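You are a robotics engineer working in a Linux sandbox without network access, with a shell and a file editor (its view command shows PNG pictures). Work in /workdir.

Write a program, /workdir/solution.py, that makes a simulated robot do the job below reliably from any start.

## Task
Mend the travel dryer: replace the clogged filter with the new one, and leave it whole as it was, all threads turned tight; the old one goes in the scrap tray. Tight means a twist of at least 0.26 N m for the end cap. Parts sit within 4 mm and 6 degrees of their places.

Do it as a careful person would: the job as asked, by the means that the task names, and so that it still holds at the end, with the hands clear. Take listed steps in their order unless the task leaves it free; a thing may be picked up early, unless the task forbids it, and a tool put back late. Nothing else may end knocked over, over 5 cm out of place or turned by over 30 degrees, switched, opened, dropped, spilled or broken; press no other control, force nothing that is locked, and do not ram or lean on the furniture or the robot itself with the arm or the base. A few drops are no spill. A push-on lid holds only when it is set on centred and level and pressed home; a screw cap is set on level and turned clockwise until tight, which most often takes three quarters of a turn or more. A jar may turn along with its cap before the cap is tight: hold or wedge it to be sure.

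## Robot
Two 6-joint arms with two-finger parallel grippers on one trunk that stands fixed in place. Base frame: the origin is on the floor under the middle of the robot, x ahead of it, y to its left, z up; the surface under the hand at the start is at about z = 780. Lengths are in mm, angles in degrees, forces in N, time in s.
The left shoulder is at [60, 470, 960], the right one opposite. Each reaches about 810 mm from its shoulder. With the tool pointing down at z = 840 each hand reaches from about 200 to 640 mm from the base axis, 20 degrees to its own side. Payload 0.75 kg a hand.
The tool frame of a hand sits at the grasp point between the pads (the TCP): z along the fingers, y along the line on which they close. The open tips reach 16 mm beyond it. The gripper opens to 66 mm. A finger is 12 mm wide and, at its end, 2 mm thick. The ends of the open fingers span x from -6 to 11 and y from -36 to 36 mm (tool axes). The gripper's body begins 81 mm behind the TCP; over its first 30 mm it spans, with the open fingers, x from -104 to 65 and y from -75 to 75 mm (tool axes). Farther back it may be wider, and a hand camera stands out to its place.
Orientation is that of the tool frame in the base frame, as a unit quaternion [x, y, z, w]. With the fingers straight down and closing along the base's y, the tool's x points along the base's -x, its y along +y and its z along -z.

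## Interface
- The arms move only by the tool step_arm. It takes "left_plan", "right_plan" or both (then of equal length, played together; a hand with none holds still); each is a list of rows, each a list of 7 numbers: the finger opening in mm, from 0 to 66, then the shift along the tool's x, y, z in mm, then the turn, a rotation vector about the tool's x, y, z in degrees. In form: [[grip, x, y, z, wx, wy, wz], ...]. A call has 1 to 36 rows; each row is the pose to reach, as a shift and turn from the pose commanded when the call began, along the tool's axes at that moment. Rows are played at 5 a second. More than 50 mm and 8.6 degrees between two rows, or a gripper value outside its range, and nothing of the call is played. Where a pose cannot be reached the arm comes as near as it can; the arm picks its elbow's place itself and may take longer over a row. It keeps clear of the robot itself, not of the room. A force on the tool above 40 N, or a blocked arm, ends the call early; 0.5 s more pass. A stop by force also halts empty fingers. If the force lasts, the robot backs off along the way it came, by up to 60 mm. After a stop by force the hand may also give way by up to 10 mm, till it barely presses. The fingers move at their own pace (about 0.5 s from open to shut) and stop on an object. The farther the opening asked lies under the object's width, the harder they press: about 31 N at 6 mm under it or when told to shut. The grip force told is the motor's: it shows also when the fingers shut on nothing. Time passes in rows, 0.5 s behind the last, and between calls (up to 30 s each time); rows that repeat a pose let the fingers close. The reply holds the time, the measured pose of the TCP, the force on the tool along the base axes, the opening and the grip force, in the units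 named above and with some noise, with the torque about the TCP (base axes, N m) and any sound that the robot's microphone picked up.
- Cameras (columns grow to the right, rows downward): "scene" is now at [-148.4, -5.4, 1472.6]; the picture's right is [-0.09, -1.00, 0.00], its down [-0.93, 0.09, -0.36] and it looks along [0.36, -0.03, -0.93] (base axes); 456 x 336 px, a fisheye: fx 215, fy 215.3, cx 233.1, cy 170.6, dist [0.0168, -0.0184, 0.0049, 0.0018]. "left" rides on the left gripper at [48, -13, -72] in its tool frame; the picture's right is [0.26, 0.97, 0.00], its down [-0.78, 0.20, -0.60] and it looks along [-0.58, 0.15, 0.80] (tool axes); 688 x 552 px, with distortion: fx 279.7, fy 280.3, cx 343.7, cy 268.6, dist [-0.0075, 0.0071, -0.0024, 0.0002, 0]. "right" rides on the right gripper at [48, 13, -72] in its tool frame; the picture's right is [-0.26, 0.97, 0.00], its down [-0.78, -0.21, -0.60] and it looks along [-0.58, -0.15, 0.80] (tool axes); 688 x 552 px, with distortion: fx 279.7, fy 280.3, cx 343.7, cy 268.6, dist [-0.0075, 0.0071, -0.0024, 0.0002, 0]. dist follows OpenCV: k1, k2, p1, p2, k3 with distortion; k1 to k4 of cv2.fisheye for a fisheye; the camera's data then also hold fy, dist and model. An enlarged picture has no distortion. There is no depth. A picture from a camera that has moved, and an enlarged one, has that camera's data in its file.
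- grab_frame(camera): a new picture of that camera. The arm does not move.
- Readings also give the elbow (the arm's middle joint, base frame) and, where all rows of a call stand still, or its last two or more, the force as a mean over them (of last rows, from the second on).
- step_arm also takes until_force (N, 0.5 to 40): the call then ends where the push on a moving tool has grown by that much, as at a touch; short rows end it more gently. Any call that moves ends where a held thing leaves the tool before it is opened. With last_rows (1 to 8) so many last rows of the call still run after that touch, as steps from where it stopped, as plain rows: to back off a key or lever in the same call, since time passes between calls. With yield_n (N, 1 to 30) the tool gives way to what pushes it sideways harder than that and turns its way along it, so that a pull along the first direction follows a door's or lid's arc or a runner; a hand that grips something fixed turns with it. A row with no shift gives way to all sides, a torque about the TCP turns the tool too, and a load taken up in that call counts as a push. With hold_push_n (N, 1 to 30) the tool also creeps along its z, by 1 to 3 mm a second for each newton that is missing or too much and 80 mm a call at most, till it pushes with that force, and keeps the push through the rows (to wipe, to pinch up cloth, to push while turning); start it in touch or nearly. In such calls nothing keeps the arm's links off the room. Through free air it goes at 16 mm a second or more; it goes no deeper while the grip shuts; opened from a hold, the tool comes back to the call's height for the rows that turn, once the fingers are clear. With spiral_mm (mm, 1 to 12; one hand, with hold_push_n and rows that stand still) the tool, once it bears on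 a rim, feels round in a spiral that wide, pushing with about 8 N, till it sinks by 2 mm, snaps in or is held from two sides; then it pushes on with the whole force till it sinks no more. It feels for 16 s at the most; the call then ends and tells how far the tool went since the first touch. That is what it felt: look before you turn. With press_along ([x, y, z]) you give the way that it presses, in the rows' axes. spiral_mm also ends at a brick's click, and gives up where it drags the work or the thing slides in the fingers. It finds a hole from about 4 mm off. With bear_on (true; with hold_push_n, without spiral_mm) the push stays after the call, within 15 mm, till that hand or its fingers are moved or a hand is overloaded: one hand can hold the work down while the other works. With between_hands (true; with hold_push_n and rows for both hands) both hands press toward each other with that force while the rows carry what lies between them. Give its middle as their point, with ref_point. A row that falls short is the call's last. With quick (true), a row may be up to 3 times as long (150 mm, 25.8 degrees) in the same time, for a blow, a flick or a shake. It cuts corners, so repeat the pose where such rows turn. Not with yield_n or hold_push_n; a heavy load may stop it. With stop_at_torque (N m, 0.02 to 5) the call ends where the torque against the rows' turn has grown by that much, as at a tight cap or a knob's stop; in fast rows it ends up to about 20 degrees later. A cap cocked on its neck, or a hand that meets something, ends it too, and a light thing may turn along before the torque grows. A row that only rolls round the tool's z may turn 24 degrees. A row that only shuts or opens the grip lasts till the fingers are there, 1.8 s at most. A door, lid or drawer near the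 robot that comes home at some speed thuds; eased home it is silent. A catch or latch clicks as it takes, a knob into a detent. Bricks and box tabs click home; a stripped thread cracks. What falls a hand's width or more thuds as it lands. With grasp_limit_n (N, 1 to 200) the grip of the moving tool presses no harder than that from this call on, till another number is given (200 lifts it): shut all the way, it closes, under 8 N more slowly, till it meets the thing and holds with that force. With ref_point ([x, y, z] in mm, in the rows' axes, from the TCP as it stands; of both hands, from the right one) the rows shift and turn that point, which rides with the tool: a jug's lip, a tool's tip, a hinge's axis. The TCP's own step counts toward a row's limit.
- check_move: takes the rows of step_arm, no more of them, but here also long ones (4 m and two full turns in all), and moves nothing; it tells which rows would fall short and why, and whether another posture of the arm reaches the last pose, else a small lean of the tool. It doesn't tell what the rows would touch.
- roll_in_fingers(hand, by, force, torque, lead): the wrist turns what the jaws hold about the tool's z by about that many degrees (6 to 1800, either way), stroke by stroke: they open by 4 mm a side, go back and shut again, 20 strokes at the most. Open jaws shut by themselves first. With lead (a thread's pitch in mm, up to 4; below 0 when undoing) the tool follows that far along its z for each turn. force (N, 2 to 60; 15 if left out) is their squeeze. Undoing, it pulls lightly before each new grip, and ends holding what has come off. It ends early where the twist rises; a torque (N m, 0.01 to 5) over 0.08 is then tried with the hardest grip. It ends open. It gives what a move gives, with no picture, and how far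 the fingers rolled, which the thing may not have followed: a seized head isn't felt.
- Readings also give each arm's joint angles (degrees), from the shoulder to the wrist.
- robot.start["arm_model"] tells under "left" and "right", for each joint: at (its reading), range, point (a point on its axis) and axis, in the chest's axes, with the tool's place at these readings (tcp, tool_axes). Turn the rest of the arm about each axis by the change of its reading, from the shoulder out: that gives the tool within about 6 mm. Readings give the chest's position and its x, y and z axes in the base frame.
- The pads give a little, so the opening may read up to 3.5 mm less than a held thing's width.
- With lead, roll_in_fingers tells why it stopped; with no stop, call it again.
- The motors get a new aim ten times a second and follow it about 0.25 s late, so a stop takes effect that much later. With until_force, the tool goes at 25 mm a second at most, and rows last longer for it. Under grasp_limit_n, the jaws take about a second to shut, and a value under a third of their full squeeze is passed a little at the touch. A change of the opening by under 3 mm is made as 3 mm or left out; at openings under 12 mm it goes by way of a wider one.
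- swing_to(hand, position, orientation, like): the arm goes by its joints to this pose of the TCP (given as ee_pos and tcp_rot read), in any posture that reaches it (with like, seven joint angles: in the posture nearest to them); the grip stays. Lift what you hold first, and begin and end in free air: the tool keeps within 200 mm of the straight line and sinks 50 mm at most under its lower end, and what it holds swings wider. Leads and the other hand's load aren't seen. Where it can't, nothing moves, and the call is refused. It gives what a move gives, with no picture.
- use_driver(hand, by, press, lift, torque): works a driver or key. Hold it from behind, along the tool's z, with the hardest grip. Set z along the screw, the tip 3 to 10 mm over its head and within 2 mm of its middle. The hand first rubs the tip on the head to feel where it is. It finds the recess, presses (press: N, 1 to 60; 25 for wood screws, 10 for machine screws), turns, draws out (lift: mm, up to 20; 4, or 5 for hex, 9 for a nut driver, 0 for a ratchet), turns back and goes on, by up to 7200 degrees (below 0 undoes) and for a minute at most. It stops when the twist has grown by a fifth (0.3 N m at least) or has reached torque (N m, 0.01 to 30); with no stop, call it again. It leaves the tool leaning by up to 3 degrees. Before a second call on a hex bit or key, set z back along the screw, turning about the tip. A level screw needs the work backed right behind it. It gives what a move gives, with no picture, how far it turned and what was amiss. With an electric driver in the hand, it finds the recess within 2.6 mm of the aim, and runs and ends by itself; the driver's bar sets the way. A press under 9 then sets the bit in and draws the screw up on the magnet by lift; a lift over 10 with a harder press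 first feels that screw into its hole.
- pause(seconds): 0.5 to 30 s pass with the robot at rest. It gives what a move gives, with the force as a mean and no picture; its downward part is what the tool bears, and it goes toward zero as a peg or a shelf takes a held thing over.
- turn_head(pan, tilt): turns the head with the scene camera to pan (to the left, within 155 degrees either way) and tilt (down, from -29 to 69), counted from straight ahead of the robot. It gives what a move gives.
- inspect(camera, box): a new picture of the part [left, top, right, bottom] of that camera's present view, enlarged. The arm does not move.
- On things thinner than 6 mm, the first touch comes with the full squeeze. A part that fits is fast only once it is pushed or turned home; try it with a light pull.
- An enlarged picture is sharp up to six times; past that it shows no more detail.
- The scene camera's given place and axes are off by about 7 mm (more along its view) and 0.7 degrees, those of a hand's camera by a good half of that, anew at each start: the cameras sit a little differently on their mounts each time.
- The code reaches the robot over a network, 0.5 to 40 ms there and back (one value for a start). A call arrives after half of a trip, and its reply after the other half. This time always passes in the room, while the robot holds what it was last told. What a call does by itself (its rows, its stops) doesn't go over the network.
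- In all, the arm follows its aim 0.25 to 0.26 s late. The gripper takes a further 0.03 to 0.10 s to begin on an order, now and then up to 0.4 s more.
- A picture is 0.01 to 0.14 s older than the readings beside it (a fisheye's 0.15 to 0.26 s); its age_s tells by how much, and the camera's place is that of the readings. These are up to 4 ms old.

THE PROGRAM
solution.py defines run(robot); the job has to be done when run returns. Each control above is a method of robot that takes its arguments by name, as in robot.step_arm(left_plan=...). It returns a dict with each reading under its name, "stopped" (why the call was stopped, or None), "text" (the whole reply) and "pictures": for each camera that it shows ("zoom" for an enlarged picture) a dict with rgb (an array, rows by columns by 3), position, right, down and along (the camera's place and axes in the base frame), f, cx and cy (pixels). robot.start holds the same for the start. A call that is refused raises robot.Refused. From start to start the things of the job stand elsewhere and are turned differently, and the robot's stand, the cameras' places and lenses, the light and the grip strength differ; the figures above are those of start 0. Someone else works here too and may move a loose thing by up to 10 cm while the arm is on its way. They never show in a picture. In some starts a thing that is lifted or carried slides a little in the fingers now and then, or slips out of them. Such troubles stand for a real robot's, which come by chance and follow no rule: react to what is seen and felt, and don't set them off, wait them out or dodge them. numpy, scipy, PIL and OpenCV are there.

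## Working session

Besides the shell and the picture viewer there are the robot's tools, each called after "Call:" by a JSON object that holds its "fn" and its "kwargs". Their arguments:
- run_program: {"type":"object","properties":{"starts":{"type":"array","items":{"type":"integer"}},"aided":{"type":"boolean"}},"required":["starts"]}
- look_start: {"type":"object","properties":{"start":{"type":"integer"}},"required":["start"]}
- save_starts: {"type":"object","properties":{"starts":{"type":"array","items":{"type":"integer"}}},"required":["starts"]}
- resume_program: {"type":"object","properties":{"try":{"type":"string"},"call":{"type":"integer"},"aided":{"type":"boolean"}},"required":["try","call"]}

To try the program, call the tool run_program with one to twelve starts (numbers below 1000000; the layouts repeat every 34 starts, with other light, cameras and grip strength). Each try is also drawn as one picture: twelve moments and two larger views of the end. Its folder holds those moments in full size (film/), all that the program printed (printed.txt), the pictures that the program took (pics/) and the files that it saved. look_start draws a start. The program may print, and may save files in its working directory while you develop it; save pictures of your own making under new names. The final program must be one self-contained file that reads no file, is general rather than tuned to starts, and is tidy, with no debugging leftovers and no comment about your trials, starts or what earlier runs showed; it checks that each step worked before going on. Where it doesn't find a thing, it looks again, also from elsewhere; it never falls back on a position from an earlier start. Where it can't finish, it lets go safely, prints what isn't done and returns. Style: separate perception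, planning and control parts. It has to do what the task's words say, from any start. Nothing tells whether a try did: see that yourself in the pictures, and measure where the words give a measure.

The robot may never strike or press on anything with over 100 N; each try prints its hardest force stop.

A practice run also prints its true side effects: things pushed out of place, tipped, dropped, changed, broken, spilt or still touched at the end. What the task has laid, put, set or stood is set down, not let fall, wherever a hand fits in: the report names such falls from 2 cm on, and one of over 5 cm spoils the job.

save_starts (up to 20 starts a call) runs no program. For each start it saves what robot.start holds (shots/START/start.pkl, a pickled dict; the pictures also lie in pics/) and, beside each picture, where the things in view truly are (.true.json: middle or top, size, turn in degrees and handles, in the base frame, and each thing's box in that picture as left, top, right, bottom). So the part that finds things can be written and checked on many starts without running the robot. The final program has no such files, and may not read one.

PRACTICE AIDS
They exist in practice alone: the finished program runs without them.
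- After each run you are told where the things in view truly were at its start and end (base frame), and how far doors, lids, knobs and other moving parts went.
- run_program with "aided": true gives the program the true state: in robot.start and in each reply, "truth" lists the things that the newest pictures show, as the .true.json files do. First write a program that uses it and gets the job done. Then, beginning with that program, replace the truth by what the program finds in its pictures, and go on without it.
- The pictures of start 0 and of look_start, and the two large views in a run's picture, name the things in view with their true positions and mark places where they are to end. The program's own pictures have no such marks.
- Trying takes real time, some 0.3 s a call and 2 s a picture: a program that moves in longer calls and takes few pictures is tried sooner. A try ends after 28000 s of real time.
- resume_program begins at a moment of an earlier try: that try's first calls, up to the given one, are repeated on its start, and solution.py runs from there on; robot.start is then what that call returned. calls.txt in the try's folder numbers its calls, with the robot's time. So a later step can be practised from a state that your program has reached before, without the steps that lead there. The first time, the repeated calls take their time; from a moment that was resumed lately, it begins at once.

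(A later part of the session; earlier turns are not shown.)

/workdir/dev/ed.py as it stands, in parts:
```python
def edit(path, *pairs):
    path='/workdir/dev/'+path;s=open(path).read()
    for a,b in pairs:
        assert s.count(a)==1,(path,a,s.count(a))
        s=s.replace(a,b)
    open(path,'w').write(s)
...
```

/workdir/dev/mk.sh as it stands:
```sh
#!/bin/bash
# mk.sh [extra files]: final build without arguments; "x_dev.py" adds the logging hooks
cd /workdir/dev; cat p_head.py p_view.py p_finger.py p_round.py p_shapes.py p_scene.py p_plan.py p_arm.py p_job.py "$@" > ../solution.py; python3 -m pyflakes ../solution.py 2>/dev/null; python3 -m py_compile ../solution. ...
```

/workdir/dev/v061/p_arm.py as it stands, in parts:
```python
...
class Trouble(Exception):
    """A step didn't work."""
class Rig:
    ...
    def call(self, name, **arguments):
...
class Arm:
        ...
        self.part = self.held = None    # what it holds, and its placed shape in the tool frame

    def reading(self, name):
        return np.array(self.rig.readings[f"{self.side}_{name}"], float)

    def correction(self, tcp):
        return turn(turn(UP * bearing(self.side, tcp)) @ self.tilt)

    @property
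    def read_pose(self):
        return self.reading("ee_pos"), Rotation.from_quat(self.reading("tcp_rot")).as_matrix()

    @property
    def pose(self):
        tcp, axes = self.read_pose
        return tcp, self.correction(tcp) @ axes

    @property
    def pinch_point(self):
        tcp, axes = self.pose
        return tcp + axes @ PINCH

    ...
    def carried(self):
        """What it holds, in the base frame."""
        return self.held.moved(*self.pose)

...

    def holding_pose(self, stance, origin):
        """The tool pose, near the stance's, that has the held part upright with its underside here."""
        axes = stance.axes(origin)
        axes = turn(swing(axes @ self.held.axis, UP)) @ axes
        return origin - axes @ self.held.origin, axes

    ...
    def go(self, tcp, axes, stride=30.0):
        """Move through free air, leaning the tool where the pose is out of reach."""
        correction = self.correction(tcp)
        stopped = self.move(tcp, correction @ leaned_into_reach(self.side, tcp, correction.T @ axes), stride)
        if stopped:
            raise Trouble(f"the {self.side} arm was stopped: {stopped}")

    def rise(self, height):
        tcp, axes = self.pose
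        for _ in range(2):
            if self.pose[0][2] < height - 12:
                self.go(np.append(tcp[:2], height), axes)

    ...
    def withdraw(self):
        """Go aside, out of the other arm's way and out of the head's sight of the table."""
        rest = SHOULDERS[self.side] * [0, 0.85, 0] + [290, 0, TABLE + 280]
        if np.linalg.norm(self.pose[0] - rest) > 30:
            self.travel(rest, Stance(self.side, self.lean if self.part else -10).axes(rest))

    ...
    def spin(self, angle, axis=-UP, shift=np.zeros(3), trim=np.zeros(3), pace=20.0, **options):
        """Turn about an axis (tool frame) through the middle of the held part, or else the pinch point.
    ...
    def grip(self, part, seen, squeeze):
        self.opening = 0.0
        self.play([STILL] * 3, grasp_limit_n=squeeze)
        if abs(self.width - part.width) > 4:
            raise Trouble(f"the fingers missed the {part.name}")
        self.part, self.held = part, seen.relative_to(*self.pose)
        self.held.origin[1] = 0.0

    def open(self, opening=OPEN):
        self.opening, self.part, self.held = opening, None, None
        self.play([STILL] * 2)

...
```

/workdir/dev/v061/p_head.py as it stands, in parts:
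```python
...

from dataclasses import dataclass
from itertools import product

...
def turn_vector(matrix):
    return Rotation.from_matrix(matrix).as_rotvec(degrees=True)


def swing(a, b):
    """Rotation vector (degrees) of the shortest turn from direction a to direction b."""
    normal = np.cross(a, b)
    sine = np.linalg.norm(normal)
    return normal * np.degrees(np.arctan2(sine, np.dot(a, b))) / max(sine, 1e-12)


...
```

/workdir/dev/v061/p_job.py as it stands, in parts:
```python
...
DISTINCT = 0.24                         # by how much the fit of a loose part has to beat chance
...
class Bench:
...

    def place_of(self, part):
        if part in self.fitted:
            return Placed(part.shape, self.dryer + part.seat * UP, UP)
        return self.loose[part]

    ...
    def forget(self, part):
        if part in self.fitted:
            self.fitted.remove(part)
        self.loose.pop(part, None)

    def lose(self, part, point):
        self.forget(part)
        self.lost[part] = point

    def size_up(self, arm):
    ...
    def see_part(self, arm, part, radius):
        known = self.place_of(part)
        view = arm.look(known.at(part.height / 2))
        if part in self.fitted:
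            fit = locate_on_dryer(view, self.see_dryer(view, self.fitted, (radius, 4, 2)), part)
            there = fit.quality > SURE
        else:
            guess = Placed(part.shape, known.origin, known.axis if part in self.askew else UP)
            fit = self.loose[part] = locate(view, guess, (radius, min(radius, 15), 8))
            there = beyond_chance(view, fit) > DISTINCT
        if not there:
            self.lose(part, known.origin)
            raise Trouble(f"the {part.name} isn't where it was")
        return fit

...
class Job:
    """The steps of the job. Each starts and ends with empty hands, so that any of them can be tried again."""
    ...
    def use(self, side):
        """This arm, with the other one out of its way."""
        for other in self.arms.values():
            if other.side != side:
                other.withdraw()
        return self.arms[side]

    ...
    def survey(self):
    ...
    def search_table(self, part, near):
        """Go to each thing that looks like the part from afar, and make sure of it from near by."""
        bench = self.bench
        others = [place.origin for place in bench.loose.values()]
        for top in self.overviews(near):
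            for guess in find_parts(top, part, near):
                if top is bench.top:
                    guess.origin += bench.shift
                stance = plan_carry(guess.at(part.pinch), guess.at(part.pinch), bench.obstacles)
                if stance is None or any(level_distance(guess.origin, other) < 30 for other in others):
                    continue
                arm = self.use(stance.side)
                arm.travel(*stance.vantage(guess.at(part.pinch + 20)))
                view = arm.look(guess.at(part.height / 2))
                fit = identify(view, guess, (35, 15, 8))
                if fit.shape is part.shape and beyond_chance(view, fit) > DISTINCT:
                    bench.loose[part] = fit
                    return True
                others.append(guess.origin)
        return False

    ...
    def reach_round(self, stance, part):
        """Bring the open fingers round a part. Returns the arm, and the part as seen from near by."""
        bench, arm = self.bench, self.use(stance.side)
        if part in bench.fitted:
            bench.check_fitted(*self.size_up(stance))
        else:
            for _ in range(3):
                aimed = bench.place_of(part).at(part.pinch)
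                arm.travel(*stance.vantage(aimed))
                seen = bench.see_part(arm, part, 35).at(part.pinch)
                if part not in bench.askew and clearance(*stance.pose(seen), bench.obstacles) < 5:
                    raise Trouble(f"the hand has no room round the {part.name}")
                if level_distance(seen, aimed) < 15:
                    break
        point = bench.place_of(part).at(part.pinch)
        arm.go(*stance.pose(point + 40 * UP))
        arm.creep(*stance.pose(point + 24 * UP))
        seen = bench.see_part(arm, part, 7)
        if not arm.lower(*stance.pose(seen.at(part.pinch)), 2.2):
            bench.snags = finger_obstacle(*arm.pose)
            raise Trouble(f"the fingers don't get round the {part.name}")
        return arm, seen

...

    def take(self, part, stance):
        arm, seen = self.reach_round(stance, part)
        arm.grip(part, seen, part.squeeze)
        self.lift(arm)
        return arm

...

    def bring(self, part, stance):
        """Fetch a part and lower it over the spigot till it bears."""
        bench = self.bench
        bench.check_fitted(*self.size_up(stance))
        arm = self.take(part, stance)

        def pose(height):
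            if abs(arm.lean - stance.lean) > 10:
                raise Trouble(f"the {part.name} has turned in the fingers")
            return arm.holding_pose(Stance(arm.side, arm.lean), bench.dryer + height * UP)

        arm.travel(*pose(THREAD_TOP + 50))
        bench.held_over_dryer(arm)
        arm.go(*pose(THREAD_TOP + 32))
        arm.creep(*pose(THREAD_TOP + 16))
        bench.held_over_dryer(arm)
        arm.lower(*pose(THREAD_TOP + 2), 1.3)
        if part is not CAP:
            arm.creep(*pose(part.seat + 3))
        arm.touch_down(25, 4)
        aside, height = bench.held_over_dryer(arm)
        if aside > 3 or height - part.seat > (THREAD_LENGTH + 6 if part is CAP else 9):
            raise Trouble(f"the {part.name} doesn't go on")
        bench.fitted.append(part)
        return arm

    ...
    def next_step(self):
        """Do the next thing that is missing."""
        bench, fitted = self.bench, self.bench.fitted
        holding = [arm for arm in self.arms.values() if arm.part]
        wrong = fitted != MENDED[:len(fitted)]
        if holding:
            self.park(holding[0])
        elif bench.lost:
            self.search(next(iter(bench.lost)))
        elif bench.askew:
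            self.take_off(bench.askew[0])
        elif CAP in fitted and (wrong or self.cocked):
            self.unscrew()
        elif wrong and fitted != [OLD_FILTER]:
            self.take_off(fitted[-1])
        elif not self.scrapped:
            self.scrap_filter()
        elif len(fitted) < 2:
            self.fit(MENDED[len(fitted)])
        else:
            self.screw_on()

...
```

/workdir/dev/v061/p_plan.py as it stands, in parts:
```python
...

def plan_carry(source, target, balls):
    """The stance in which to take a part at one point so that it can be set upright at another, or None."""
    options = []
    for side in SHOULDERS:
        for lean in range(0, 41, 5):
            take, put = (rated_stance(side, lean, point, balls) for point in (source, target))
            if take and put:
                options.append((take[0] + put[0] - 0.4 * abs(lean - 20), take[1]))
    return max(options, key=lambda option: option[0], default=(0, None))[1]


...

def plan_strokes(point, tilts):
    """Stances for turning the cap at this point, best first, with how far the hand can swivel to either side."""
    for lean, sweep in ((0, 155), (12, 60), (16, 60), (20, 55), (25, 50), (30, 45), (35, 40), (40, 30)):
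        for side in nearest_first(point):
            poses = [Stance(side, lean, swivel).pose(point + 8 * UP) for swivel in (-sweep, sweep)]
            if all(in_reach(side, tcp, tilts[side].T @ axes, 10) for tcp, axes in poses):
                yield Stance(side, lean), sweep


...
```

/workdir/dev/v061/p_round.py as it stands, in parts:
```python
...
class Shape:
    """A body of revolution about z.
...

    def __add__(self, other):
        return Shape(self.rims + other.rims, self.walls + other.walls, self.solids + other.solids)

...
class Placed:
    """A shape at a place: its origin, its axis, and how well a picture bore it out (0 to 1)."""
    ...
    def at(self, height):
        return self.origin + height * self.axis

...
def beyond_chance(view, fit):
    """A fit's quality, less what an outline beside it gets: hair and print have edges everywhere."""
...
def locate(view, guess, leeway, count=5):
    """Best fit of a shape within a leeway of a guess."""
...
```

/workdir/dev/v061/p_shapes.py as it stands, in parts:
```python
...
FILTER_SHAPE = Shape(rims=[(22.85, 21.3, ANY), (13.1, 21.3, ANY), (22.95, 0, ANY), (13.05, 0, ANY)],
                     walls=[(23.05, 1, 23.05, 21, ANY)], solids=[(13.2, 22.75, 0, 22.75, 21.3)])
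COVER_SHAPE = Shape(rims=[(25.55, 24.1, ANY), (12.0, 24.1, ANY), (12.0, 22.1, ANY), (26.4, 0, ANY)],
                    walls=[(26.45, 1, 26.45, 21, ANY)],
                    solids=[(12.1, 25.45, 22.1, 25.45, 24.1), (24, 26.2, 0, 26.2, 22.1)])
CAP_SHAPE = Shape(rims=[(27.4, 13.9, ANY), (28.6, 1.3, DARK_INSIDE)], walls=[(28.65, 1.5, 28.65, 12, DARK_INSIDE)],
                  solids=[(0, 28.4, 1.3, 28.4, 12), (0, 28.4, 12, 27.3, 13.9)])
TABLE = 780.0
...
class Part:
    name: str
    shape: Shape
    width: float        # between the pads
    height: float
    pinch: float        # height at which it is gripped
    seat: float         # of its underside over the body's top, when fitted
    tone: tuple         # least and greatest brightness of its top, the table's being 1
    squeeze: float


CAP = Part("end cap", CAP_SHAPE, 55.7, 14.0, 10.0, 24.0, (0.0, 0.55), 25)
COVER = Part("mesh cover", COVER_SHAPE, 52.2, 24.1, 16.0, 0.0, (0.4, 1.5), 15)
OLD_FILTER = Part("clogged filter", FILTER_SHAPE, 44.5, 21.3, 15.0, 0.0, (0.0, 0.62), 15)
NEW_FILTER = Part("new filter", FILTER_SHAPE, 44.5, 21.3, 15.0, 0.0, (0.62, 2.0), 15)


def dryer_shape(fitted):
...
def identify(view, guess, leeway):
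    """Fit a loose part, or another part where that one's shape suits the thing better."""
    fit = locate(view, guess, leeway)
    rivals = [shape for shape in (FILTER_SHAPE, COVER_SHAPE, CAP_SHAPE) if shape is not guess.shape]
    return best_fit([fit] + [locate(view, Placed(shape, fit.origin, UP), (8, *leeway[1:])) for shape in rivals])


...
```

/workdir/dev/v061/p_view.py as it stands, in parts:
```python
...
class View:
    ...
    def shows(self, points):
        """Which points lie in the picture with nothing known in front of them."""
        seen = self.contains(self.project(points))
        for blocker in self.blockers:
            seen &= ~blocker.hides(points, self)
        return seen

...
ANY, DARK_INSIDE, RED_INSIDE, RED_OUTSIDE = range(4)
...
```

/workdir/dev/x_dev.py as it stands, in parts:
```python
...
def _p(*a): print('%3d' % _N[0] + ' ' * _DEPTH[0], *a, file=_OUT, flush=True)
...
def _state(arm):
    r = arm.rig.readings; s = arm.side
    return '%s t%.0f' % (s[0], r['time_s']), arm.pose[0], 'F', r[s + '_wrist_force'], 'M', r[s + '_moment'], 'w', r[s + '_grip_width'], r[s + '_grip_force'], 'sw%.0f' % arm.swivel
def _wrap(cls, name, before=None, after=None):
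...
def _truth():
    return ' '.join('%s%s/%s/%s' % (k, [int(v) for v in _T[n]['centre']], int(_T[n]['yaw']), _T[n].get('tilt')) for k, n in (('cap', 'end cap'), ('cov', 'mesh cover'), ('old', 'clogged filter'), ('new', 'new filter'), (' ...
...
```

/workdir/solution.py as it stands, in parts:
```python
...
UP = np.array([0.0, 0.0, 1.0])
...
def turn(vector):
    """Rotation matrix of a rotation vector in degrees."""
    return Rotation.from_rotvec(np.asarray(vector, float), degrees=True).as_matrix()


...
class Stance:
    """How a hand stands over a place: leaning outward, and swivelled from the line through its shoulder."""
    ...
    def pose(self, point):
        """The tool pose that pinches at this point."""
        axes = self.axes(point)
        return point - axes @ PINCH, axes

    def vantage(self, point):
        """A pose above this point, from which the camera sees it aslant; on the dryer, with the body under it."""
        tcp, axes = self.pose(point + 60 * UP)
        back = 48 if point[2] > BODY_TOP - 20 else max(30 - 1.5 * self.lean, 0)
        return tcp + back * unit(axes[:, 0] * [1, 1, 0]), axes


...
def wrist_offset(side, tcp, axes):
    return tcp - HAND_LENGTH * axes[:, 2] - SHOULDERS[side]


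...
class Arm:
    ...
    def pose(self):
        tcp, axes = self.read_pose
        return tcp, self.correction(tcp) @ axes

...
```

View /workdir/runs/061_start322/film/02_166s.png

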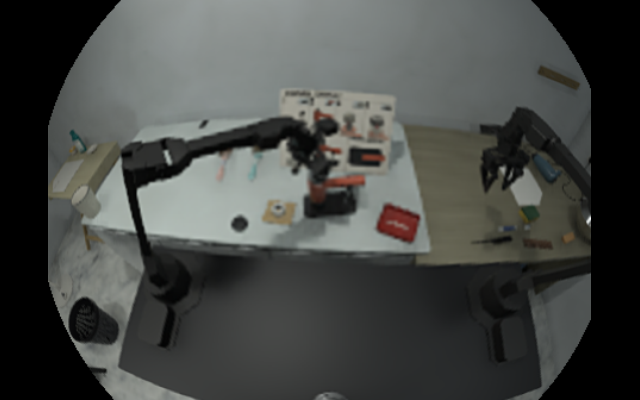

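```bash
cd /workdir; cat > dev/t27.py <<'E'
import sys; sys.path.insert(0,'/workdir')
from solution import *
np.set_printoptions(precision=0,suppress=True,linewidth=200)
def ik(side,tcp,axes):
    w=wrist_offset(side,tcp,axes);span=np.linalg.norm(w);b=np.degrees(np.arctan2(w[1],w[0]))
    if span>600: return None
    R=turn(UP*b);down=np.degrees(np.arccos(span/606))*1.01-np.degrees(np.arcsin(w[2]/span))
    F=R@turn([0,down,0]);l=F.T@axes   # forearm along x
    z=l[:,2];out=[]
    for s in (1,-1):
        pitch=s*np.degrees(np.arccos(z[0]));q5=np.degrees(np.arctan2(s*z[1],-s*z[2]))
        W=turn([q5,0,0])@turn([0,pitch,0]);x=W.T@l[:,0]
        roll=np.degrees(np.arctan2(x[1],-x[2]))
        if abs(q5)<172 and -102<pitch<123 and abs(roll)<172: out.append(np.array([q5,pitch,roll]))
    return span,out
if __name__=='__main__':
  for M in ([250,-110,1210],[270,-80,1200],[250,-150,1200]):
    M=np.array(M,float);print(M)
    for L in (0,10,20,30,40):
        for sw in (30,45,60):
            p=Stance('left',L-180,180+sw).pose(M);print(' giver',L,sw,ik('left',*p),p[0]-200*p[1][:,2])
    for L in (0,10,20,30,40):
        s=Stance('right',L);print(' taker',L,ik('right',*s.pose(M)),ik('right',*s.vantage(M)),ik('right',s.vantage(M)[0]+15*UP,s.vantage(M)[1]))
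E
python3 dev/t27.py
```

```text
[ 250. -110. 1210.]
 giver 0 30 None [ 250. -110. 1001.]
 giver 0 45 None [ 250. -110. 1001.]
 giver 0 60 None [ 250. -110. 1001.]
 giver 10 30 (np.float64(580.8641330744734), [array([  -5.,  -94., -149.])]) [ 223.  -86. 1004.]
 giver 10 45 (np.float64(586.8929477394747), [array([  -7.,  -93., -133.])]) [ 218.  -94. 1004.]
 giver 10 60 (np.float64(594.6581267126384), [array([171.,  92.,  62.]), array([  -9.,  -92., -118.])]) [ 214. -103. 1004.]
 giver 20 30 (np.float64(552.1937508135908), [array([169.,  92.,  32.]), array([ -11.,  -92., -148.])]) [ 197.  -62. 1014.]
 giver 20 45 (np.float64(564.6099607906959), [array([165.,  93.,  48.]), array([ -15.,  -93., -132.])]) [ 186.  -78. 1014.]
 giver 20 60 (np.float64(580.3925762449671), [array([162.,  93.,  64.]), array([ -18.,  -93., -116.])]) [ 180.  -95. 1014.]
 giver 30 30 (np.float64(526.9842867486909), [array([163.,  87.,  33.]), array([ -17.,  -87., -147.])]) [ 172.  -40. 1029.]
 giver 30 45 (np.float64(545.8789797963451), [array([157.,  90.,  49.]), array([ -23.,  -90., -131.])]) [ 157.  -63. 1029.]
 giver 30 60 (np.float64(569.5630713207428), [array([152.,  91.,  66.]), array([ -28.,  -91., -114.])]) [ 148.  -89. 1029.]
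 giver 40 30 (np.float64(506.5701003506388), [array([156.,  81.,  35.]), array([ -24.,  -81., -145.])]) [ 150.  -20. 1050.]
 giver 40 45 (np.float64(531.6706729611216), [array([148.,  85.,  51.]), array([ -32.,  -85., -129.])]) [ 130.  -49. 1050.]
 giver 40 60 (np.float64(562.704476975792), [array([142.,  89.,  68.]), array([ -38.,  -89., -112.])]) [ 119.  -82. 1050.]
 taker 0 None None None
 taker 10 (np.float64(587.5770527862853), [array([ -0., 117.,   0.])]) None None
 taker 20 (np.float64(558.4652213234021), [array([  0., 100.,   0.])]) (np.float64(582.3565679492779), [array([  0., 114.,   0.])]) (np.float64(595.4460890508809), [array([  0., 120.,   0.])])
 taker 30 (np.float64(526.5971525830869), [array([-0., 85., -0.])]) (np.float64(553.0664191183524), [array([-0., 98., -0.])]) (np.float64(566.4251435433684), [array([ -0., 102.,  -0.])])
 taker 40 (np.float64(492.5047478244269), [array([ 0., 70., -0.])]) (np.float64(521.052970037256), [array([-0., 83., -0.])]) (np.float64(534.6253793480081), [array([ 0., 87., -0.])])
[ 270.  -80. 1200.]
 giver 0 30 (np.float64(589.543043381906), [array([  -0., -101., -150.])]) [270. -80. 991.]
 giver 0 45 (np.float64(589.543043381906), [array([  -0., -101., -135.])]) [270. -80. 991.]
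 giver 0 60 (np.float64(589.543043381906), [array([  -0., -101., -120.])]) [270. -80. 991.]
 giver 10 30 (np.float64(558.638920500366), [array([  -5., -101., -150.])]) [242. -57. 994.]
 giver 10 45 (np.float64(564.6844007662507), [array([  -8., -101., -134.])]) [237. -65. 994.]
 giver 10 60 (np.float64(572.4672162939545), [array([171., 101.,  61.]), array([  -9., -101., -119.])]) [234. -74. 994.]
 giver 20 30 (np.float64(529.8303590207267), [array([169.,  98.,  31.]), array([ -11.,  -98., -149.])]) [ 215.  -35. 1004.]
 giver 20 45 (np.float64(542.3061177075432), [array([165.,  99.,  46.]), array([ -15.,  -99., -134.])]) [ 205.  -51. 1004.]
 giver 20 60 (np.float64(558.1464841114031), [array([161., 100.,  62.]), array([ -19., -100., -118.])]) [ 199.  -69. 1004.]
 giver 30 30 (np.float64(504.4225126013031), [array([163.,  92.,  32.]), array([ -17.,  -92., -148.])]) [ 189.  -14. 1019.]
 giver 30 45 (np.float64(523.4463294483788), [array([156.,  95.,  47.]), array([ -24.,  -95., -133.])]) [ 175.  -37. 1019.]
 giver 30 60 (np.float64(547.2470318685051), [array([152.,  97.,  63.]), array([ -28.,  -97., -117.])]) [ 167.  -63. 1019.]
 giver 40 30 (np.float64(483.7783346370325), [array([157.,  85.,  33.]), array([ -23.,  -85., -147.])]) [ 166.    5. 1040.]
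 giver 40 45 (np.float64(509.0968476041577), [array([148.,  89.,  49.]), array([ -32.,  -89., -131.])]) [ 147.  -25. 1040.]
 giver 40 60 (np.float64(540.3149453693338), [array([142.,  94.,  65.]), array([ -38.,  -94., -115.])]) [ 137.  -59. 1040.]
 taker 0 None None None
 taker 10 None None None
 taker 20 (np.float64(573.0843156122695), [array([  0., 100.,  -0.])]) (np.float64(592.4835233762268), [array([  0., 115.,  -0.])]) None
 taker 30 (np.float64(540.1714801060784), [array([ 0., 84., -0.])]) (np.float64(561.8882937323334), [array([ 0., 97., -0.])]) (np.float64(574.7812052556707), [array([  0., 101.,  -0.])])
 taker 40 (np.float64(505.28990311666735), [array([ 0., 69.,  0.])]) (np.float64(528.7801821289765), [array([ 0., 81., -0.])]) (np.float64(541.8824408215398), [array([ 0., 84., -0.])])
[ 250. -150. 1200.]
 giver 0 30 None [ 250. -150.  991.]
 giver 0 45 None [ 250. -150.  991.]
 giver 0 60 None [ 250. -150.  991.]
 giver 10 30 None [ 223. -125.  994.]
 giver 10 45 None [ 218. -133.  994.]
 giver 10 60 None [ 215. -142.  994.]
 giver 20 30 (np.float64(589.2577600320576), [array([169.,  83.,  33.]), array([ -11.,  -83., -147.])]) [ 198. -101. 1004.]
 giver 20 45 None [ 187. -116. 1004.]
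 giver 20 60 None [ 180. -134. 1004.]
 giver 30 30 (np.float64(563.498510366735), [array([163.,  81.,  34.]), array([ -17.,  -81., -146.])]) [ 174.  -79. 1019.]
 giver 30 45 (np.float64(582.2958929968014), [array([156.,  82.,  52.]), array([ -24.,  -82., -128.])]) [ 158. -101. 1019.]
 giver 30 60 None [ 148. -127. 1019.]
 giver 40 30 (np.float64(542.2568400093119), [array([156.,  76.,  36.]), array([ -24.,  -76., -144.])]) [ 152.  -58. 1040.]
 giver 40 45 (np.float64(567.2134669572182), [array([148.,  79.,  54.]), array([ -32.,  -79., -126.])]) [ 131.  -87. 1040.]
 giver 40 60 (np.float64(598.1769393774439), [array([142.,  79.,  74.]), array([ -38.,  -79., -106.])]) [ 119. -120. 1040.]
 taker 0 (np.float64(583.1817898391547), []) None None
 taker 10 (np.float64(558.1791845920116), [array([  0., 110.,   0.])]) (np.float64(582.0000798861421), []) (np.float64(595.0830510095733), [])
 taker 20 (np.float64(529.9489730421132), [array([ 0., 96.,  0.])]) (np.float64(557.0033505346307), [array([ -0., 110.,   0.])]) (np.float64(570.4117856769199), [array([  0., 114.,   0.])])
 taker 30 (np.float64(498.8788322950516), [array([ 0., 83.,  0.])]) (np.float64(528.7807124247304), [array([ 0., 96.,  0.])]) (np.float64(542.4610779716218), [array([ 0., 99.,  0.])])
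 taker 40 (np.float64(465.44365219795634), [array([ 0., 69., -0.])]) (np.float64(497.7189106302515), [array([ 0., 82., -0.])]) (np.float64(511.6172521107164), [array([ 0., 85., -0.])])
```

```bash
cd /workdir/dev; cat ed.py; cat > /tmp/e1.py <<'E'
exec(open('ed.py').read())
edit('p_head.py',("from dataclasses import dataclass\n","from dataclasses import dataclass, replace\n"))
edit('p_round.py',("""    def __add__(self, other):
""","""    def upside_down(self, top):
        return Shape([(r, top - z, cue) for r, z, cue in self.rims],
                     [(r1, top - z1, r0, top - z0, cue) for r0, z0, r1, z1, cue in self.walls],
                     [(bore, r1, top - z1, r0, top - z0) for bore, r0, z0, r1, z1 in self.solids])

    def __add__(self, other):
"""))
edit('p_shapes.py',("""    squeeze: float

""","""    squeeze: float
    upright: object = None      # for a part that lies upside down: the same part on its foot

    def upturned(self, underside):
        \"\"\"This part lying upside down, with the rims that its underside then shows.\"\"\"
        return replace(self, shape=(self.shape + Shape(underside)).upside_down(self.height), upright=self)

"""),("""(0.62, 2.0), 15)
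""","""(0.62, 2.0), 15)
UPTURNED = [COVER.upturned([(24.4, 0, ANY)]), CAP.upturned([])]
"""),("""    rivals = [shape for shape in (FILTER_SHAPE, COVER_SHAPE, CAP_SHAPE) if shape is not guess.shape]
""","""    rivals = [part.shape for part in (NEW_FILTER, COVER, CAP, *UPTURNED) if part.shape is not guess.shape]
"""))
edit('p_plan.py',("""def plan_carry(source, target, balls):
""","""def plan_carry(source, target, balls, least_lean=0):
"""),("""        for lean in range(0, 41, 5):
            take, put""","""        for lean in range(least_lean, 41, 5):
            take, put"""),("""def plan_strokes(""",'''def plan_handover(side, lean):
    """How this hand, which took a part at this lean, holds it up from below; where; and how the other one takes it.

    The fingers of the two hands close across each other.
    """
    other, sign = ("right", 1) if side == "left" else ("left", -1)
    return Stance(side, lean - 180, 180 + 35 * sign), np.array([255, -100 * sign, TABLE + 420]), Stance(other, 30)


def plan_strokes('''))
edit('p_arm.py',("""    def holding_pose(self, stance, origin):
        \"\"\"The tool pose, near the stance's, that has the held part upright with its underside here.\"\"\"
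        axes = stance.axes(origin)
        axes = turn(swing(axes @ self.held.axis, UP)) @ axes
""","""    def holding_pose(self, stance, origin, axis=UP):
        \"\"\"The tool pose, near the stance's, that has the held part on this axis with its underside here.\"\"\"
        axes = stance.axes(origin)
        axes = turn(swing(axes @ self.held.axis, axis)) @ axes
"""),("""    def rise(self, height):
""","""    def swing_to(self, tcp, axes, **options):
        \"\"\"Go to a pose by the joints, as a turn through the straight wrist needs.\"\"\"
        orientation = Rotation.from_matrix(self.correction(tcp).T @ axes).as_quat()
        reply = self.rig.call("swing_to", hand=self.side, position=tcp.tolist(), orientation=orientation.tolist(),
                              **options)
        if reply["stopped"]:
            raise Trouble(f"the {self.side} arm was stopped: {reply['stopped']}")

    def rise(self, height):
"""))
edit('p_job.py',("""    def place_of(self, part):
""","""    @property
    def upturned(self):
        return [part for part in self.loose if part.upright]

    def place_of(self, part):
"""),("""        self.lost[part] = point
""","""        self.lost[part.upright or part] = point
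"""),("""            guess = Placed(part.shape, known.origin, known.axis if part in self.askew else UP)
            fit = self.loose[part] = locate(view, guess, (radius, min(radius, 15), 8))
""","""            axis, slant = (known.axis, 14) if part in self.askew else (UP, 8)
            fit = locate(view, Placed(part.shape, known.origin, axis), (radius, min(radius, 15), slant))
            self.loose[part] = fit
"""),("""        others = [place.origin for place in bench.loose.values()]
""","""        others = [place.origin for place in bench.loose.values()]
        ways_up = {way.shape: way for way in (part, *UPTURNED) if part in (way, way.upright)}
"""),("""                if fit.shape is part.shape and beyond_chance(view, fit) > DISTINCT:
                    bench.loose[part] = fit
""","""                if fit.shape in ways_up and beyond_chance(view, fit) > DISTINCT:
                    bench.loose[ways_up[fit.shape]] = fit
"""),("""        bench, arm = self.bench, self.use(stance.side)
        if part in bench.fitted:
""","""        bench, arm = self.bench, self.arms[stance.side]
        if part in bench.fitted:
"""),("""    def take(self, part, stance):
        arm, seen""","""    def take(self, part, stance):
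        self.use(stance.side)
        arm, seen"""),("""    def bring(self, part, stance):
""",'''    def turn_over(self, upturned):
        """Take up a part that lies upside down, and hold it up from below for the other hand to take."""
        bench, part = self.bench, upturned.upright
        point = bench.place_of(upturned).at(upturned.pinch)
        stance = plan_carry(point, point, bench.obstacles, least_lean=10)
        if stance is None:
            raise Trouble(f"no hand can turn the {part.name} over")
        giver = self.take(upturned, stance)
        offer, place, stance = plan_handover(giver.side, giver.lean)
        taker = self.arms[stance.side]
        giver.withdraw()
        rest, posture = giver.pose, giver.reading("joint angles").tolist()
        try:
            giver.swing_to(*giver.holding_pose(offer, place, -UP))
            bench.loose[part] = Placed(part.shape, giver.carried.at(part.height), -giver.carried.axis)
            taker.go(*stance.vantage(place))
            taker.grip(part, self.reach_round(stance, part)[1], part.squeeze)
            giver.open()
        finally:
            bench.forget(part)
            bench.lost.pop(part, None)
            if not taker.part:
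                taker.open()
            taker.rise(taker.pose[0][2] + 55)
            taker.withdraw()
            giver.swing_to(*rest, like=posture)

    def bring(self, part, stance):
'''),("""        elif CAP in fitted and (wrong or self.cocked):
""","""        elif bench.upturned:
            self.turn_over(bench.upturned[0])
        elif CAP in fitted and (wrong or self.cocked):
"""))
E
python3 /tmp/e1.py
cat > y17.py <<'E'

_wrap(Arm, 'swing_to', None, lambda s, n, a, r: _p('swing', 'err', s.pose[0] - a[0], s.reading('joint angles'), *_state(s), _truth()))
def _run(robot):
    job = Job(robot); b = job.bench
    b.fitted = [OLD_FILTER]; b.lost = {COVER: np.array([301., -63, 845]), CAP: np.array([316., 330, 780])}
    job.survey()
    job.next_step(); job.next_step()
    _p(b.loose.keys())
    job.next_step(); job.next_step()
    _p(_truth())
    up = UPTURNED[1]; b.loose[up] = b.loose.pop(CAP)
    job.next_step(); job.next_step()
    b.lose(CAP, b.loose[CAP].origin); job.survey(); job.next_step()
    print(_truth())
E
./mk.sh x_dev.py y17.py
```

```text
def edit(path, *pairs):
    path='/workdir/dev/'+path;s=open(path).read()
    for a,b in pairs:
        assert s.count(a)==1,(path,a,s.count(a))
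        s=s.replace(a,b)
    open(path,'w').write(s)
def between(path,a,b,new):
    path='/workdir/dev/'+path;s=open(path).read();i=s.index(a);j=s.index(b,i) if b else len(s)
    open(path,'w').write(s[:i]+new+s[j:])
```

Call:
{"fn": "resume_program", "kwargs": {"try": "061_start322", "call": 133, "aided": true}}

```text
start 322: the program ran to its end; ended at 251 s after 44 calls; force stops 0; side effects: td screen is still touched; picture: runs/062_start322/film.png
truly, at the start (base frame, mm): dryer stand middle [416.0, 32.0, 838.0], turned -80.0 degrees; cordless travel dryer middle [420.0, 12.0, 872.0], turned -80.0 degrees; new filter middle [373.0, 201.0, 799.0], turned -95.0 degrees; mesh cover middle [409.0, 71.0, 932.0], turned -80.0 degrees; end cap middle [409.0, 71.0, 952.0], turned -80.0 degrees; scrap tray top [344.0, -196.0, 784.0], turned -111.0 degrees; filter board middle [373.0, 201.0, 784.0], turned -95.0 degrees; scrap tray middle [344.0, -196.0, 793.0], turned -111.0 degrees; dryer leaflet middle [676.0, 25.0, 913.0], turned -94.0 degrees
truly, at the end (base frame, mm): dryer stand middle [416.0, 32.0, 838.0], turned -80.0 degrees; cordless travel dryer middle [421.0, 12.0, 872.0], turned -79.0 degrees; new filter middle [373.0, 201.0, 799.0], turned -95.0 degrees; mesh cover middle [291.0, 398.0, 1049.0], turned -154.0 degrees; end cap middle [316.0, 329.0, 788.0], turned -56.0 degrees; clogged filter middle [409.0, 71.0, 931.0], turned -79.0 degrees; scrap tray top [344.0, -196.0, 784.0], turned -111.0 degrees; scrap tray middle [344.0, -196.0, 793.0], turned -111.0 degrees; filter board middle [373.0, 201.0, 784.0], turned -95.0 degrees; tail comb middle [295.0, -570.0, 759.0], turned -82.0 degrees; sideboard top drawer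 middle [442.0, 452.0, 640.0], slid to 0.0 (shut 0.0, open 400.0)
truly, parts that move: sideboard top drawer slides from 0 (shut) to 400 (open) mm: 0 at the start, 0 to 0 on the way, 0 at the end; sideboard middle drawer slides from 0 (shut) to 400 (open) mm: 0 at the start, 0 to 0 on the way, 0 at the end; sideboard right door turns from 0 (shut) to 88 (open) degrees: 0 at the start, 0 to 0 on the way, 0 at the end
                      **options)
  File "solution.py", line 1860, in _c
    r = _call(self, name, **kw); _N[0] += 1
  File "solution.py", line 973, in call
    raise Trouble(f"{name} was refused: {refusal}") from refusal
<run_path>.Trouble: swing_to was refused: it found no way there; nothing moved
```

```bash
cd /workdir; cut -c1-260 runs/062_start322/dev.txt | head -50; tail -5 runs/062_start322/calls.txt | cut -c1-400
```

```text
  0 > survey
  6  calib 0.97 [ 49.5 -16.  -71.6]
  7  calib 1.00 [ 43.7  11.9 -73.3]
  7 < survey  cap[316,329,788]/-56/0 cov[271,-22,792]/158/180 old[409,71,931]/-79/0 new[373,201,799]/-95/0 dry[421,12,872]/-79/0
  7 > search mesh cover
  7  > search_table mesh cover [301. -63. 845.]
 10   #6 search_table q0.66 [276.6 -15.7 775.1] d [18.7 12.6 -8.9] tilt [ 1.1 -1. ] tool [-20.6  21.1 120.1] [-0.8  1.1]
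 10  < search_table True 
 10 < search  cap[316,329,788]/-56/0 cov[271,-22,792]/158/180 old[409,71,931]/-79/0 new[373,201,799]/-95/0 dry[421,12,872]/-79/0
 10 > search end cap
 10  > search_table end cap [316. 330. 780.]
 15   #7 search_table q0.68 [316.  333.4 778.3] d [ 4.9  5.6 -5.7] tilt [1.1 0.1] tool [  4.1   6.6 109.6] [-1.1 11.4]
 15  < search_table True 
 15 < search  cap[316,329,788]/-56/0 cov[271,-22,792]/158/180 old[409,71,931]/-79/0 new[373,201,799]/-95/0 dry[421,12,872]/-79/0
 15 dict_keys([Part(name='mesh cover', shape=<<run_path>.Shape object at 0x7f0b0d9d0f50>, width=52.2, height=24.1, pinch=16.0, seat=0.0, tone=(0.4, 1.5), squeeze=15, upright=Part(name='mesh cover', shape=<<run_path>.Shape object at 0x7f0b11782c40>, width=52.2,
 15 > turn_over mesh cover
 15  > take mesh cover Stance(side='left', lean=10, swivel=0)
 19   #8 see_part q0.59 [275.  -16.4 774.9] d [-1.5 -0.7 -0.2] tilt [ 1.9 -0.5] tool [ 5.2 -1.5 89.9] [-1.2 12.2]
 24   creep True err [ 0.1 -1.4  0.2] 0.1 l t229 [274.4 -16.9 824. ] F [-0.6, 1.5, 0.4] M [-0.08, -0.01, -0.03] w 65.9 0.0 sw-0
 25   #9 see_part q0.62 [274.3 -17.2 775.1] d [-0.7 -0.8  0.2] tilt [ 1.9 -0.6] tool [ 8.2 -0.2 48.2] [-1.3 11.5]
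 31   creep True err [-1.1  0.4 -1.1] 0.3 l t235 [272.4 -15.9 798.8] F [0.3, -1.0, 1.3] M [0.06, 0.01, -0.02] w 65.9 0.0 sw0
 32   grip 15.0 l t237 [272.2 -15.2 798.1] F [-0.2, 1.9, 2.5] M [-0.09, -0.14, -0.03] w 52.4 13.9 sw0 cap[316,329,788]/-56/0 cov[2
 32   > lift left
 35    #10 see_held q0.57 [272.9 -16.  810.6] d [0.4 0.1 0.2] tilt [ 1.3 -0.9] tool [ 1.2  0.4 23. ] [-1.3 10.4]
 35   < lift  cap[316,329,788]/-56/0 cov[270,-20,827]/158/179 old[409,71,931]/-79/0 new[373,201,799]/-95/0 dry[421,12,872]/-79/0
 35  < take left 
 38   RAISED swing_to Trouble('swing_to was refused: it found no way there; nothing moved') cap[316,329,788]/-56/0 cov[291,398,1050]/-154/179 old[409,71,931]/-79/0 new[373,201,799]/-95/0 dry[421,12,872]/-79/0
 43  swing err [-0.6  0.5 -0.9] [ 16.5 -29.7   0.  118.8   0.5  80.7  -0.6] l t251 [ 288.1  400.9 1058.3] F [-0.6, 0.0, 0.4] M [0.04, -0.07, 0.0] w 52.4 13.4 sw-0 cap[316,329,788]/-56/0 cov[291,398,1049]/-154/179 old[409,71,931]/-79/0 new[373,201,799]/-95/0 dr
 43 Traceback (most recent call last):
  File "solution.py", line 971, in call
    reply = getattr(self.robot, name)(**arguments)
           ~~~~~~~~~~~~^^
Refused: it found no way there; nothing moved

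The above exception was the direct cause of the following exception:

Traceback (most recent call last):
  File "solution.py", line 1927, in run
    try: _run(robot)
         ~~~~^^^^^^^
  File "solution.py", line 1938, in _run
    job.next_step(); job.next_step()
    ~~~~~~~~~~~~~^^
  File "solution.py", line 1784, in next_step
    self.turn_over(bench.upturned[0])
    ~~~~~~~~~~~~~~^^^^^^^^^^^^^^^^^^^
172 247.3 s step_arm
173 248.5 s step_arm
174 249.6 s step_arm
175 250.5 s step_arm
176 251.3 s swing_to
```

```bash
cd /workdir/dev; cat > y18.py <<'E'

def _run(robot):
    job = Job(robot); a = job.arms['left']; a.opening = 0.0
    _p(a.pose[0], a.reading('joint angles'))
    def chk(tcp, axes):
        s, A = a.read_pose
        r = robot.check_move(left_plan=[[0.0, *map(float, A.T @ (tcp - s)), *map(float, turn_vector(A.T @ axes))]])
        return r['text'][:330].replace('\n', ' ')
    for M, L, sw in (([255, -100, 1200], 10, 35), ([255, -100, 1200], 30, 35), ([300, -60, 1200], 10, 35), ([300, -60, 1250], 10, 60)):
        _p(M, L, sw, chk(*Stance('left', L - 180, 180 + sw).pose(np.array(M, float))))
    for M, L, sw in (([255, -100, 1200], -170, 215), ([255, -100, 1200], -150, 215), ([330, -60, 1200], -150, 215), ([330, 0, 1180], 90, 0), ([255, -100, 1200], -170, 215)):
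        try: a.swing_to(*Stance('left', L, sw).pose(np.array(M, float))); _p('ok', M, L, sw, a.pose[0], a.reading('joint angles'), a.rig.readings['text'][:200])
        except Trouble as t: _p(M, L, sw, t)
E
./mk.sh x_dev.py y18.py
```

```text
(no output)
```

Call:
{"fn": "resume_program", "kwargs": {"try": "062_start322", "call": 176, "aided": true}}

```text
start 322: the program ran to its end; ended at 254 s after 9 calls; force stops 0; side effects: td screen is still touched; picture: runs/063_start322/film.png
truly, at the start (base frame, mm): dryer stand middle [416.0, 32.0, 838.0], turned -80.0 degrees; cordless travel dryer middle [420.0, 12.0, 872.0], turned -80.0 degrees; new filter middle [373.0, 201.0, 799.0], turned -95.0 degrees; mesh cover middle [409.0, 71.0, 932.0], turned -80.0 degrees; end cap middle [409.0, 71.0, 952.0], turned -80.0 degrees; scrap tray top [344.0, -196.0, 784.0], turned -111.0 degrees; filter board middle [373.0, 201.0, 784.0], turned -95.0 degrees; scrap tray middle [344.0, -196.0, 793.0], turned -111.0 degrees; dryer leaflet middle [676.0, 25.0, 913.0], turned -94.0 degrees
truly, at the end (base frame, mm): dryer stand middle [416.0, 32.0, 838.0], turned -80.0 degrees; cordless travel dryer middle [421.0, 12.0, 872.0], turned -79.0 degrees; new filter middle [373.0, 201.0, 799.0], turned -95.0 degrees; mesh cover middle [332.0, 4.0, 1174.0], turned -159.0 degrees; end cap middle [316.0, 329.0, 788.0], turned -56.0 degrees; clogged filter middle [409.0, 71.0, 931.0], turned -79.0 degrees; scrap tray top [344.0, -196.0, 784.0], turned -111.0 degrees; scrap tray middle [344.0, -196.0, 793.0], turned -111.0 degrees; tail comb middle [295.0, -570.0, 759.0], turned -82.0 degrees; filter board middle [373.0, 201.0, 784.0], turned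 -95.0 degrees
truly, parts that move: sideboard top drawer slides from 0 (shut) to 400 (open) mm: 0 at the start, 0 to 0 on the way, 0 at the end; sideboard right door turns from 0 (shut) to 88 (open) degrees: 0 at the start, 0 to 0 on the way, 0 at the end
```

```bash
cd /workdir; cut -c1-460 runs/063_start322/dev.txt | head -50
```

```text
  0 [ 288.2  400.6 1058.3] [ 16.5 -29.7   0.  118.8   0.5  80.7  -0.6]
  0 [255, -100, 1200] 10 35 left hand would fall short: row 1 (row 1: joint 4 at its end (1 is at the shoulder); short by 34.0 mm and 13.0 degrees; another posture of the arm reaches the last pose)
  0 [255, -100, 1200] 30 35 left hand would fall short: row 1 (row 1: joint 4 at its end (1 is at the shoulder); short by 74.0 mm and 26.0 degrees; another posture of the arm reaches the last pose)
  0 [300, -60, 1200] 10 35 left hand would fall short: row 1 (row 1: joint 4 at its end (1 is at the shoulder); short by 31.0 mm and 13.0 degrees; another posture of the arm reaches the last pose)
  0 [300, -60, 1250] 10 60 left hand would fall short: row 1 (row 1: joint 4 at its end (1 is at the shoulder); short by 48.0 mm and 19.0 degrees; another posture of the arm reaches the last pose)
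  0 [255, -100, 1200] -170 215 swing_to was refused: it found no way there; nothing moved
  0 [255, -100, 1200] -150 215 swing_to was refused: it found no way there; nothing moved
  0 [330, -60, 1200] -150 215 swing_to was refused: it found no way there; nothing moved
  1 ok [330, 0, 1180] 90 0 [ 325.6    9.2 1167.4] [ 60.   -2.6   0.  109.9  -0.4 -15.5   0.4] time_s: 254.0
left_ee_pos: [325.6, 9.2, 1167.4]
left_tcp_rot: [0.359, 0.621, -0.349, 0.603]
left_wrist_force: [-2.6, 2.6, -1.7]
left_moment: [0.07, 0.08, 0.0]
left_grip_width: 52.4
left_grip_force: 13
  1 [255, -100, 1200] -170 215 swing_to was refused: it found no way there; nothing moved
```

```bash
cd /workdir/dev; cat > y18.py <<'E'

def _run(robot):
    job = Job(robot); a = job.arms['left']; a.opening = 0.0
    home, J = a.pose, a.reading('joint angles').tolist()
    def sw(pose, **k):
        try: a.swing_to(*pose, **k); _p('ok', a.pose[0], a.reading('joint angles')); return True
        except Trouble as t: _p(pose[0], t)
    M = np.array([255, -100, 1200.]); P = Stance('left', -170, 215).pose(M)
    for roll in (144, -144):
        if sw(P, like=[73, 40, 0, 45, 5, -95, roll]): sw(home, like=J)
    H = Stance('left', 135, 0).pose(M + [0, 0, -30])
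    if sw(H, like=[70, 40, 0, 45, 0, -70, 0]):
        if sw(P): sw(home, like=J)
        sw(home, like=J)
    a.spin(-145); _p(a.reading('joint angles'))
    if sw(P): sw(home, like=J)
E
./mk.sh x_dev.py y18.py
```

```text
(no output)
```

Call:
{"fn": "resume_program", "kwargs": {"try": "062_start322", "call": 176, "aided": true}}

```text
start 322: the program ran to its end; ended at 254 s after 5 calls; force stops 0; side effects: td screen is still touched; picture: runs/064_start322/film.png
truly, at the start (base frame, mm): dryer stand middle [416.0, 32.0, 838.0], turned -80.0 degrees; cordless travel dryer middle [420.0, 12.0, 872.0], turned -80.0 degrees; new filter middle [373.0, 201.0, 799.0], turned -95.0 degrees; mesh cover middle [409.0, 71.0, 932.0], turned -80.0 degrees; end cap middle [409.0, 71.0, 952.0], turned -80.0 degrees; scrap tray top [344.0, -196.0, 784.0], turned -111.0 degrees; filter board middle [373.0, 201.0, 784.0], turned -95.0 degrees; scrap tray middle [344.0, -196.0, 793.0], turned -111.0 degrees; dryer leaflet middle [676.0, 25.0, 913.0], turned -94.0 degrees
truly, at the end (base frame, mm): dryer stand middle [416.0, 32.0, 838.0], turned -80.0 degrees; cordless travel dryer middle [421.0, 12.0, 872.0], turned -79.0 degrees; new filter middle [373.0, 201.0, 799.0], turned -95.0 degrees; mesh cover middle [288.0, 398.0, 1047.0], turned 63.0 degrees; end cap middle [316.0, 329.0, 788.0], turned -56.0 degrees; clogged filter middle [409.0, 71.0, 931.0], turned -79.0 degrees; scrap tray top [344.0, -196.0, 784.0], turned -111.0 degrees; scrap tray middle [344.0, -196.0, 793.0], turned -111.0 degrees; filter board middle [373.0, 201.0, 784.0], turned -95.0 degrees; tail comb middle [295.0, -570.0, 759.0], turned -82.0 degrees; sideboard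 top drawer middle [442.0, 452.0, 640.0], slid to 0.0 (shut 0.0, open 400.0)
truly, parts that move: sideboard top drawer slides from 0 (shut) to 400 (open) mm: 0 at the start, 0 to 0 on the way, 0 at the end
```

```bash
cd /workdir; cut -c1-200 runs/064_start322/dev.txt | head -50
```

```text
  0 [ 253.7  -99.1 1191.1] swing_to was refused: it found no way there; nothing moved
  0 [ 253.7  -99.1 1191.1] swing_to was refused: it found no way there; nothing moved
  0 [ 252.9  -94.  1163.6] swing_to was refused: it found no way there; nothing moved
  1 spin -145.0 l t254 [ 288.6  401.2 1056.8] F [-0.2, -1.0, 0.0] M [0.04, 0.04, 0.0] w 52.4 13.3 sw-146 
  1 [  16.4  -29.4    0.   118.8    0.4   80.7 -145.6]
  1 [ 253.7  -99.1 1191.1] swing_to was refused: it found no way there; nothing moved
```

```bash
cd /workdir/dev; cat > y18.py <<'E'

def _run(robot):
    job = Job(robot); a = job.arms['left']; a.opening = 0.0
    home, J = a.pose, a.reading('joint angles').tolist()
    def sw(pose, t='', **k):
        try: a.swing_to(*pose, **k); _p('ok', t, a.pose[0], a.reading('joint angles')); return True
        except Trouble as e: _p(t, pose[0], e)
    M = np.array([255, -100, 1200.]); P = Stance('left', -170, 215).pose(M)
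    for L in (130, 115, 100):
        for Q in (M, M + [0, 100, 0], M + [0, 100, -100], M + [0, 200, 0]):
            if sw(Stance('left', L, 0).pose(Q), L): sw(home, like=J)
    if sw(Stance('left', 100, 0).pose(M + [0, 100, 0])):
        a.go(*P); _p(a.pose[0] - P[0], a.reading('joint angles'))
        a.go(*P); _p(a.pose[0] - P[0], a.reading('joint angles'))
        a.go(*Stance('left', 100, 0).pose(M + [0, 100, 0])); _p(a.reading('joint angles'))
        sw(home, like=J)
E
./mk.sh x_dev.py y18.py
```

```text
(no output)
```

Call:
{"fn": "resume_program", "kwargs": {"try": "062_start322", "call": 176, "aided": true}}

```text
start 322: the program ran to its end; ended at 252 s after 13 calls; force stops 0; side effects: td screen is still touched; picture: runs/065_start322/film.png
truly, at the start (base frame, mm): dryer stand middle [416.0, 32.0, 838.0], turned -80.0 degrees; cordless travel dryer middle [420.0, 12.0, 872.0], turned -80.0 degrees; new filter middle [373.0, 201.0, 799.0], turned -95.0 degrees; mesh cover middle [409.0, 71.0, 932.0], turned -80.0 degrees; end cap middle [409.0, 71.0, 952.0], turned -80.0 degrees; scrap tray top [344.0, -196.0, 784.0], turned -111.0 degrees; filter board middle [373.0, 201.0, 784.0], turned -95.0 degrees; scrap tray middle [344.0, -196.0, 793.0], turned -111.0 degrees; dryer leaflet middle [676.0, 25.0, 913.0], turned -94.0 degrees
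truly, at the end (base frame, mm): dryer stand middle [416.0, 32.0, 838.0], turned -80.0 degrees; cordless travel dryer middle [421.0, 12.0, 872.0], turned -79.0 degrees; new filter middle [373.0, 201.0, 799.0], turned -95.0 degrees; mesh cover middle [290.0, 398.0, 1049.0], turned -154.0 degrees; end cap middle [316.0, 329.0, 788.0], turned -56.0 degrees; clogged filter middle [409.0, 71.0, 931.0], turned -79.0 degrees; scrap tray top [344.0, -196.0, 784.0], turned -111.0 degrees; scrap tray middle [344.0, -196.0, 793.0], turned -111.0 degrees; filter board middle [373.0, 201.0, 784.0], turned -95.0 degrees; tail comb middle [295.0, -570.0, 759.0], turned -82.0 degrees; sideboard top drawer middle [442.0, 452.0, 640.0], slid to 0.0 (shut 0.0, open 400.0)
truly, parts that move: sideboard top drawer slides from 0 (shut) to 400 (open) mm: 0 at the start, 0 to 0 on the way, 0 at the end
```

```bash
cd /workdir; cut -c1-200 runs/065_start322/dev.txt | head -50
```

```text
  0 130 [ 252.8  -93.5 1194.2] swing_to was refused: it found no way there; nothing moved
  0 130 [ 252.4    6.4 1194.2] swing_to was refused: it found no way there; nothing moved
  0 130 [ 252.4    6.4 1094.2] swing_to was refused: it found no way there; nothing moved
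  0 130 [ 251.8  106.1 1194.2] swing_to was refused: it found no way there; nothing moved
  0 115 [ 252.4  -92.3 1196.2] swing_to was refused: it found no way there; nothing moved
  0 115 [ 251.9    7.5 1196.2] swing_to was refused: it found no way there; nothing moved
  0 115 [ 251.9    7.5 1096.2] swing_to was refused: it found no way there; nothing moved
  0 115 [ 251.2  107.2 1196.2] swing_to was refused: it found no way there; nothing moved
  0 100 [ 252.1  -91.6 1198.4] swing_to was refused: it found no way there; nothing moved
  0 100 [ 251.6    8.2 1198.4] swing_to was refused: it found no way there; nothing moved
  0 100 [ 251.6    8.2 1098.4] swing_to was refused: it found no way there; nothing moved
  0 100 [ 250.9  107.8 1198.4] swing_to was refused: it found no way there; nothing moved
  0  [ 251.6    8.2 1198.4] swing_to was refused: it found no way there; nothing moved
```

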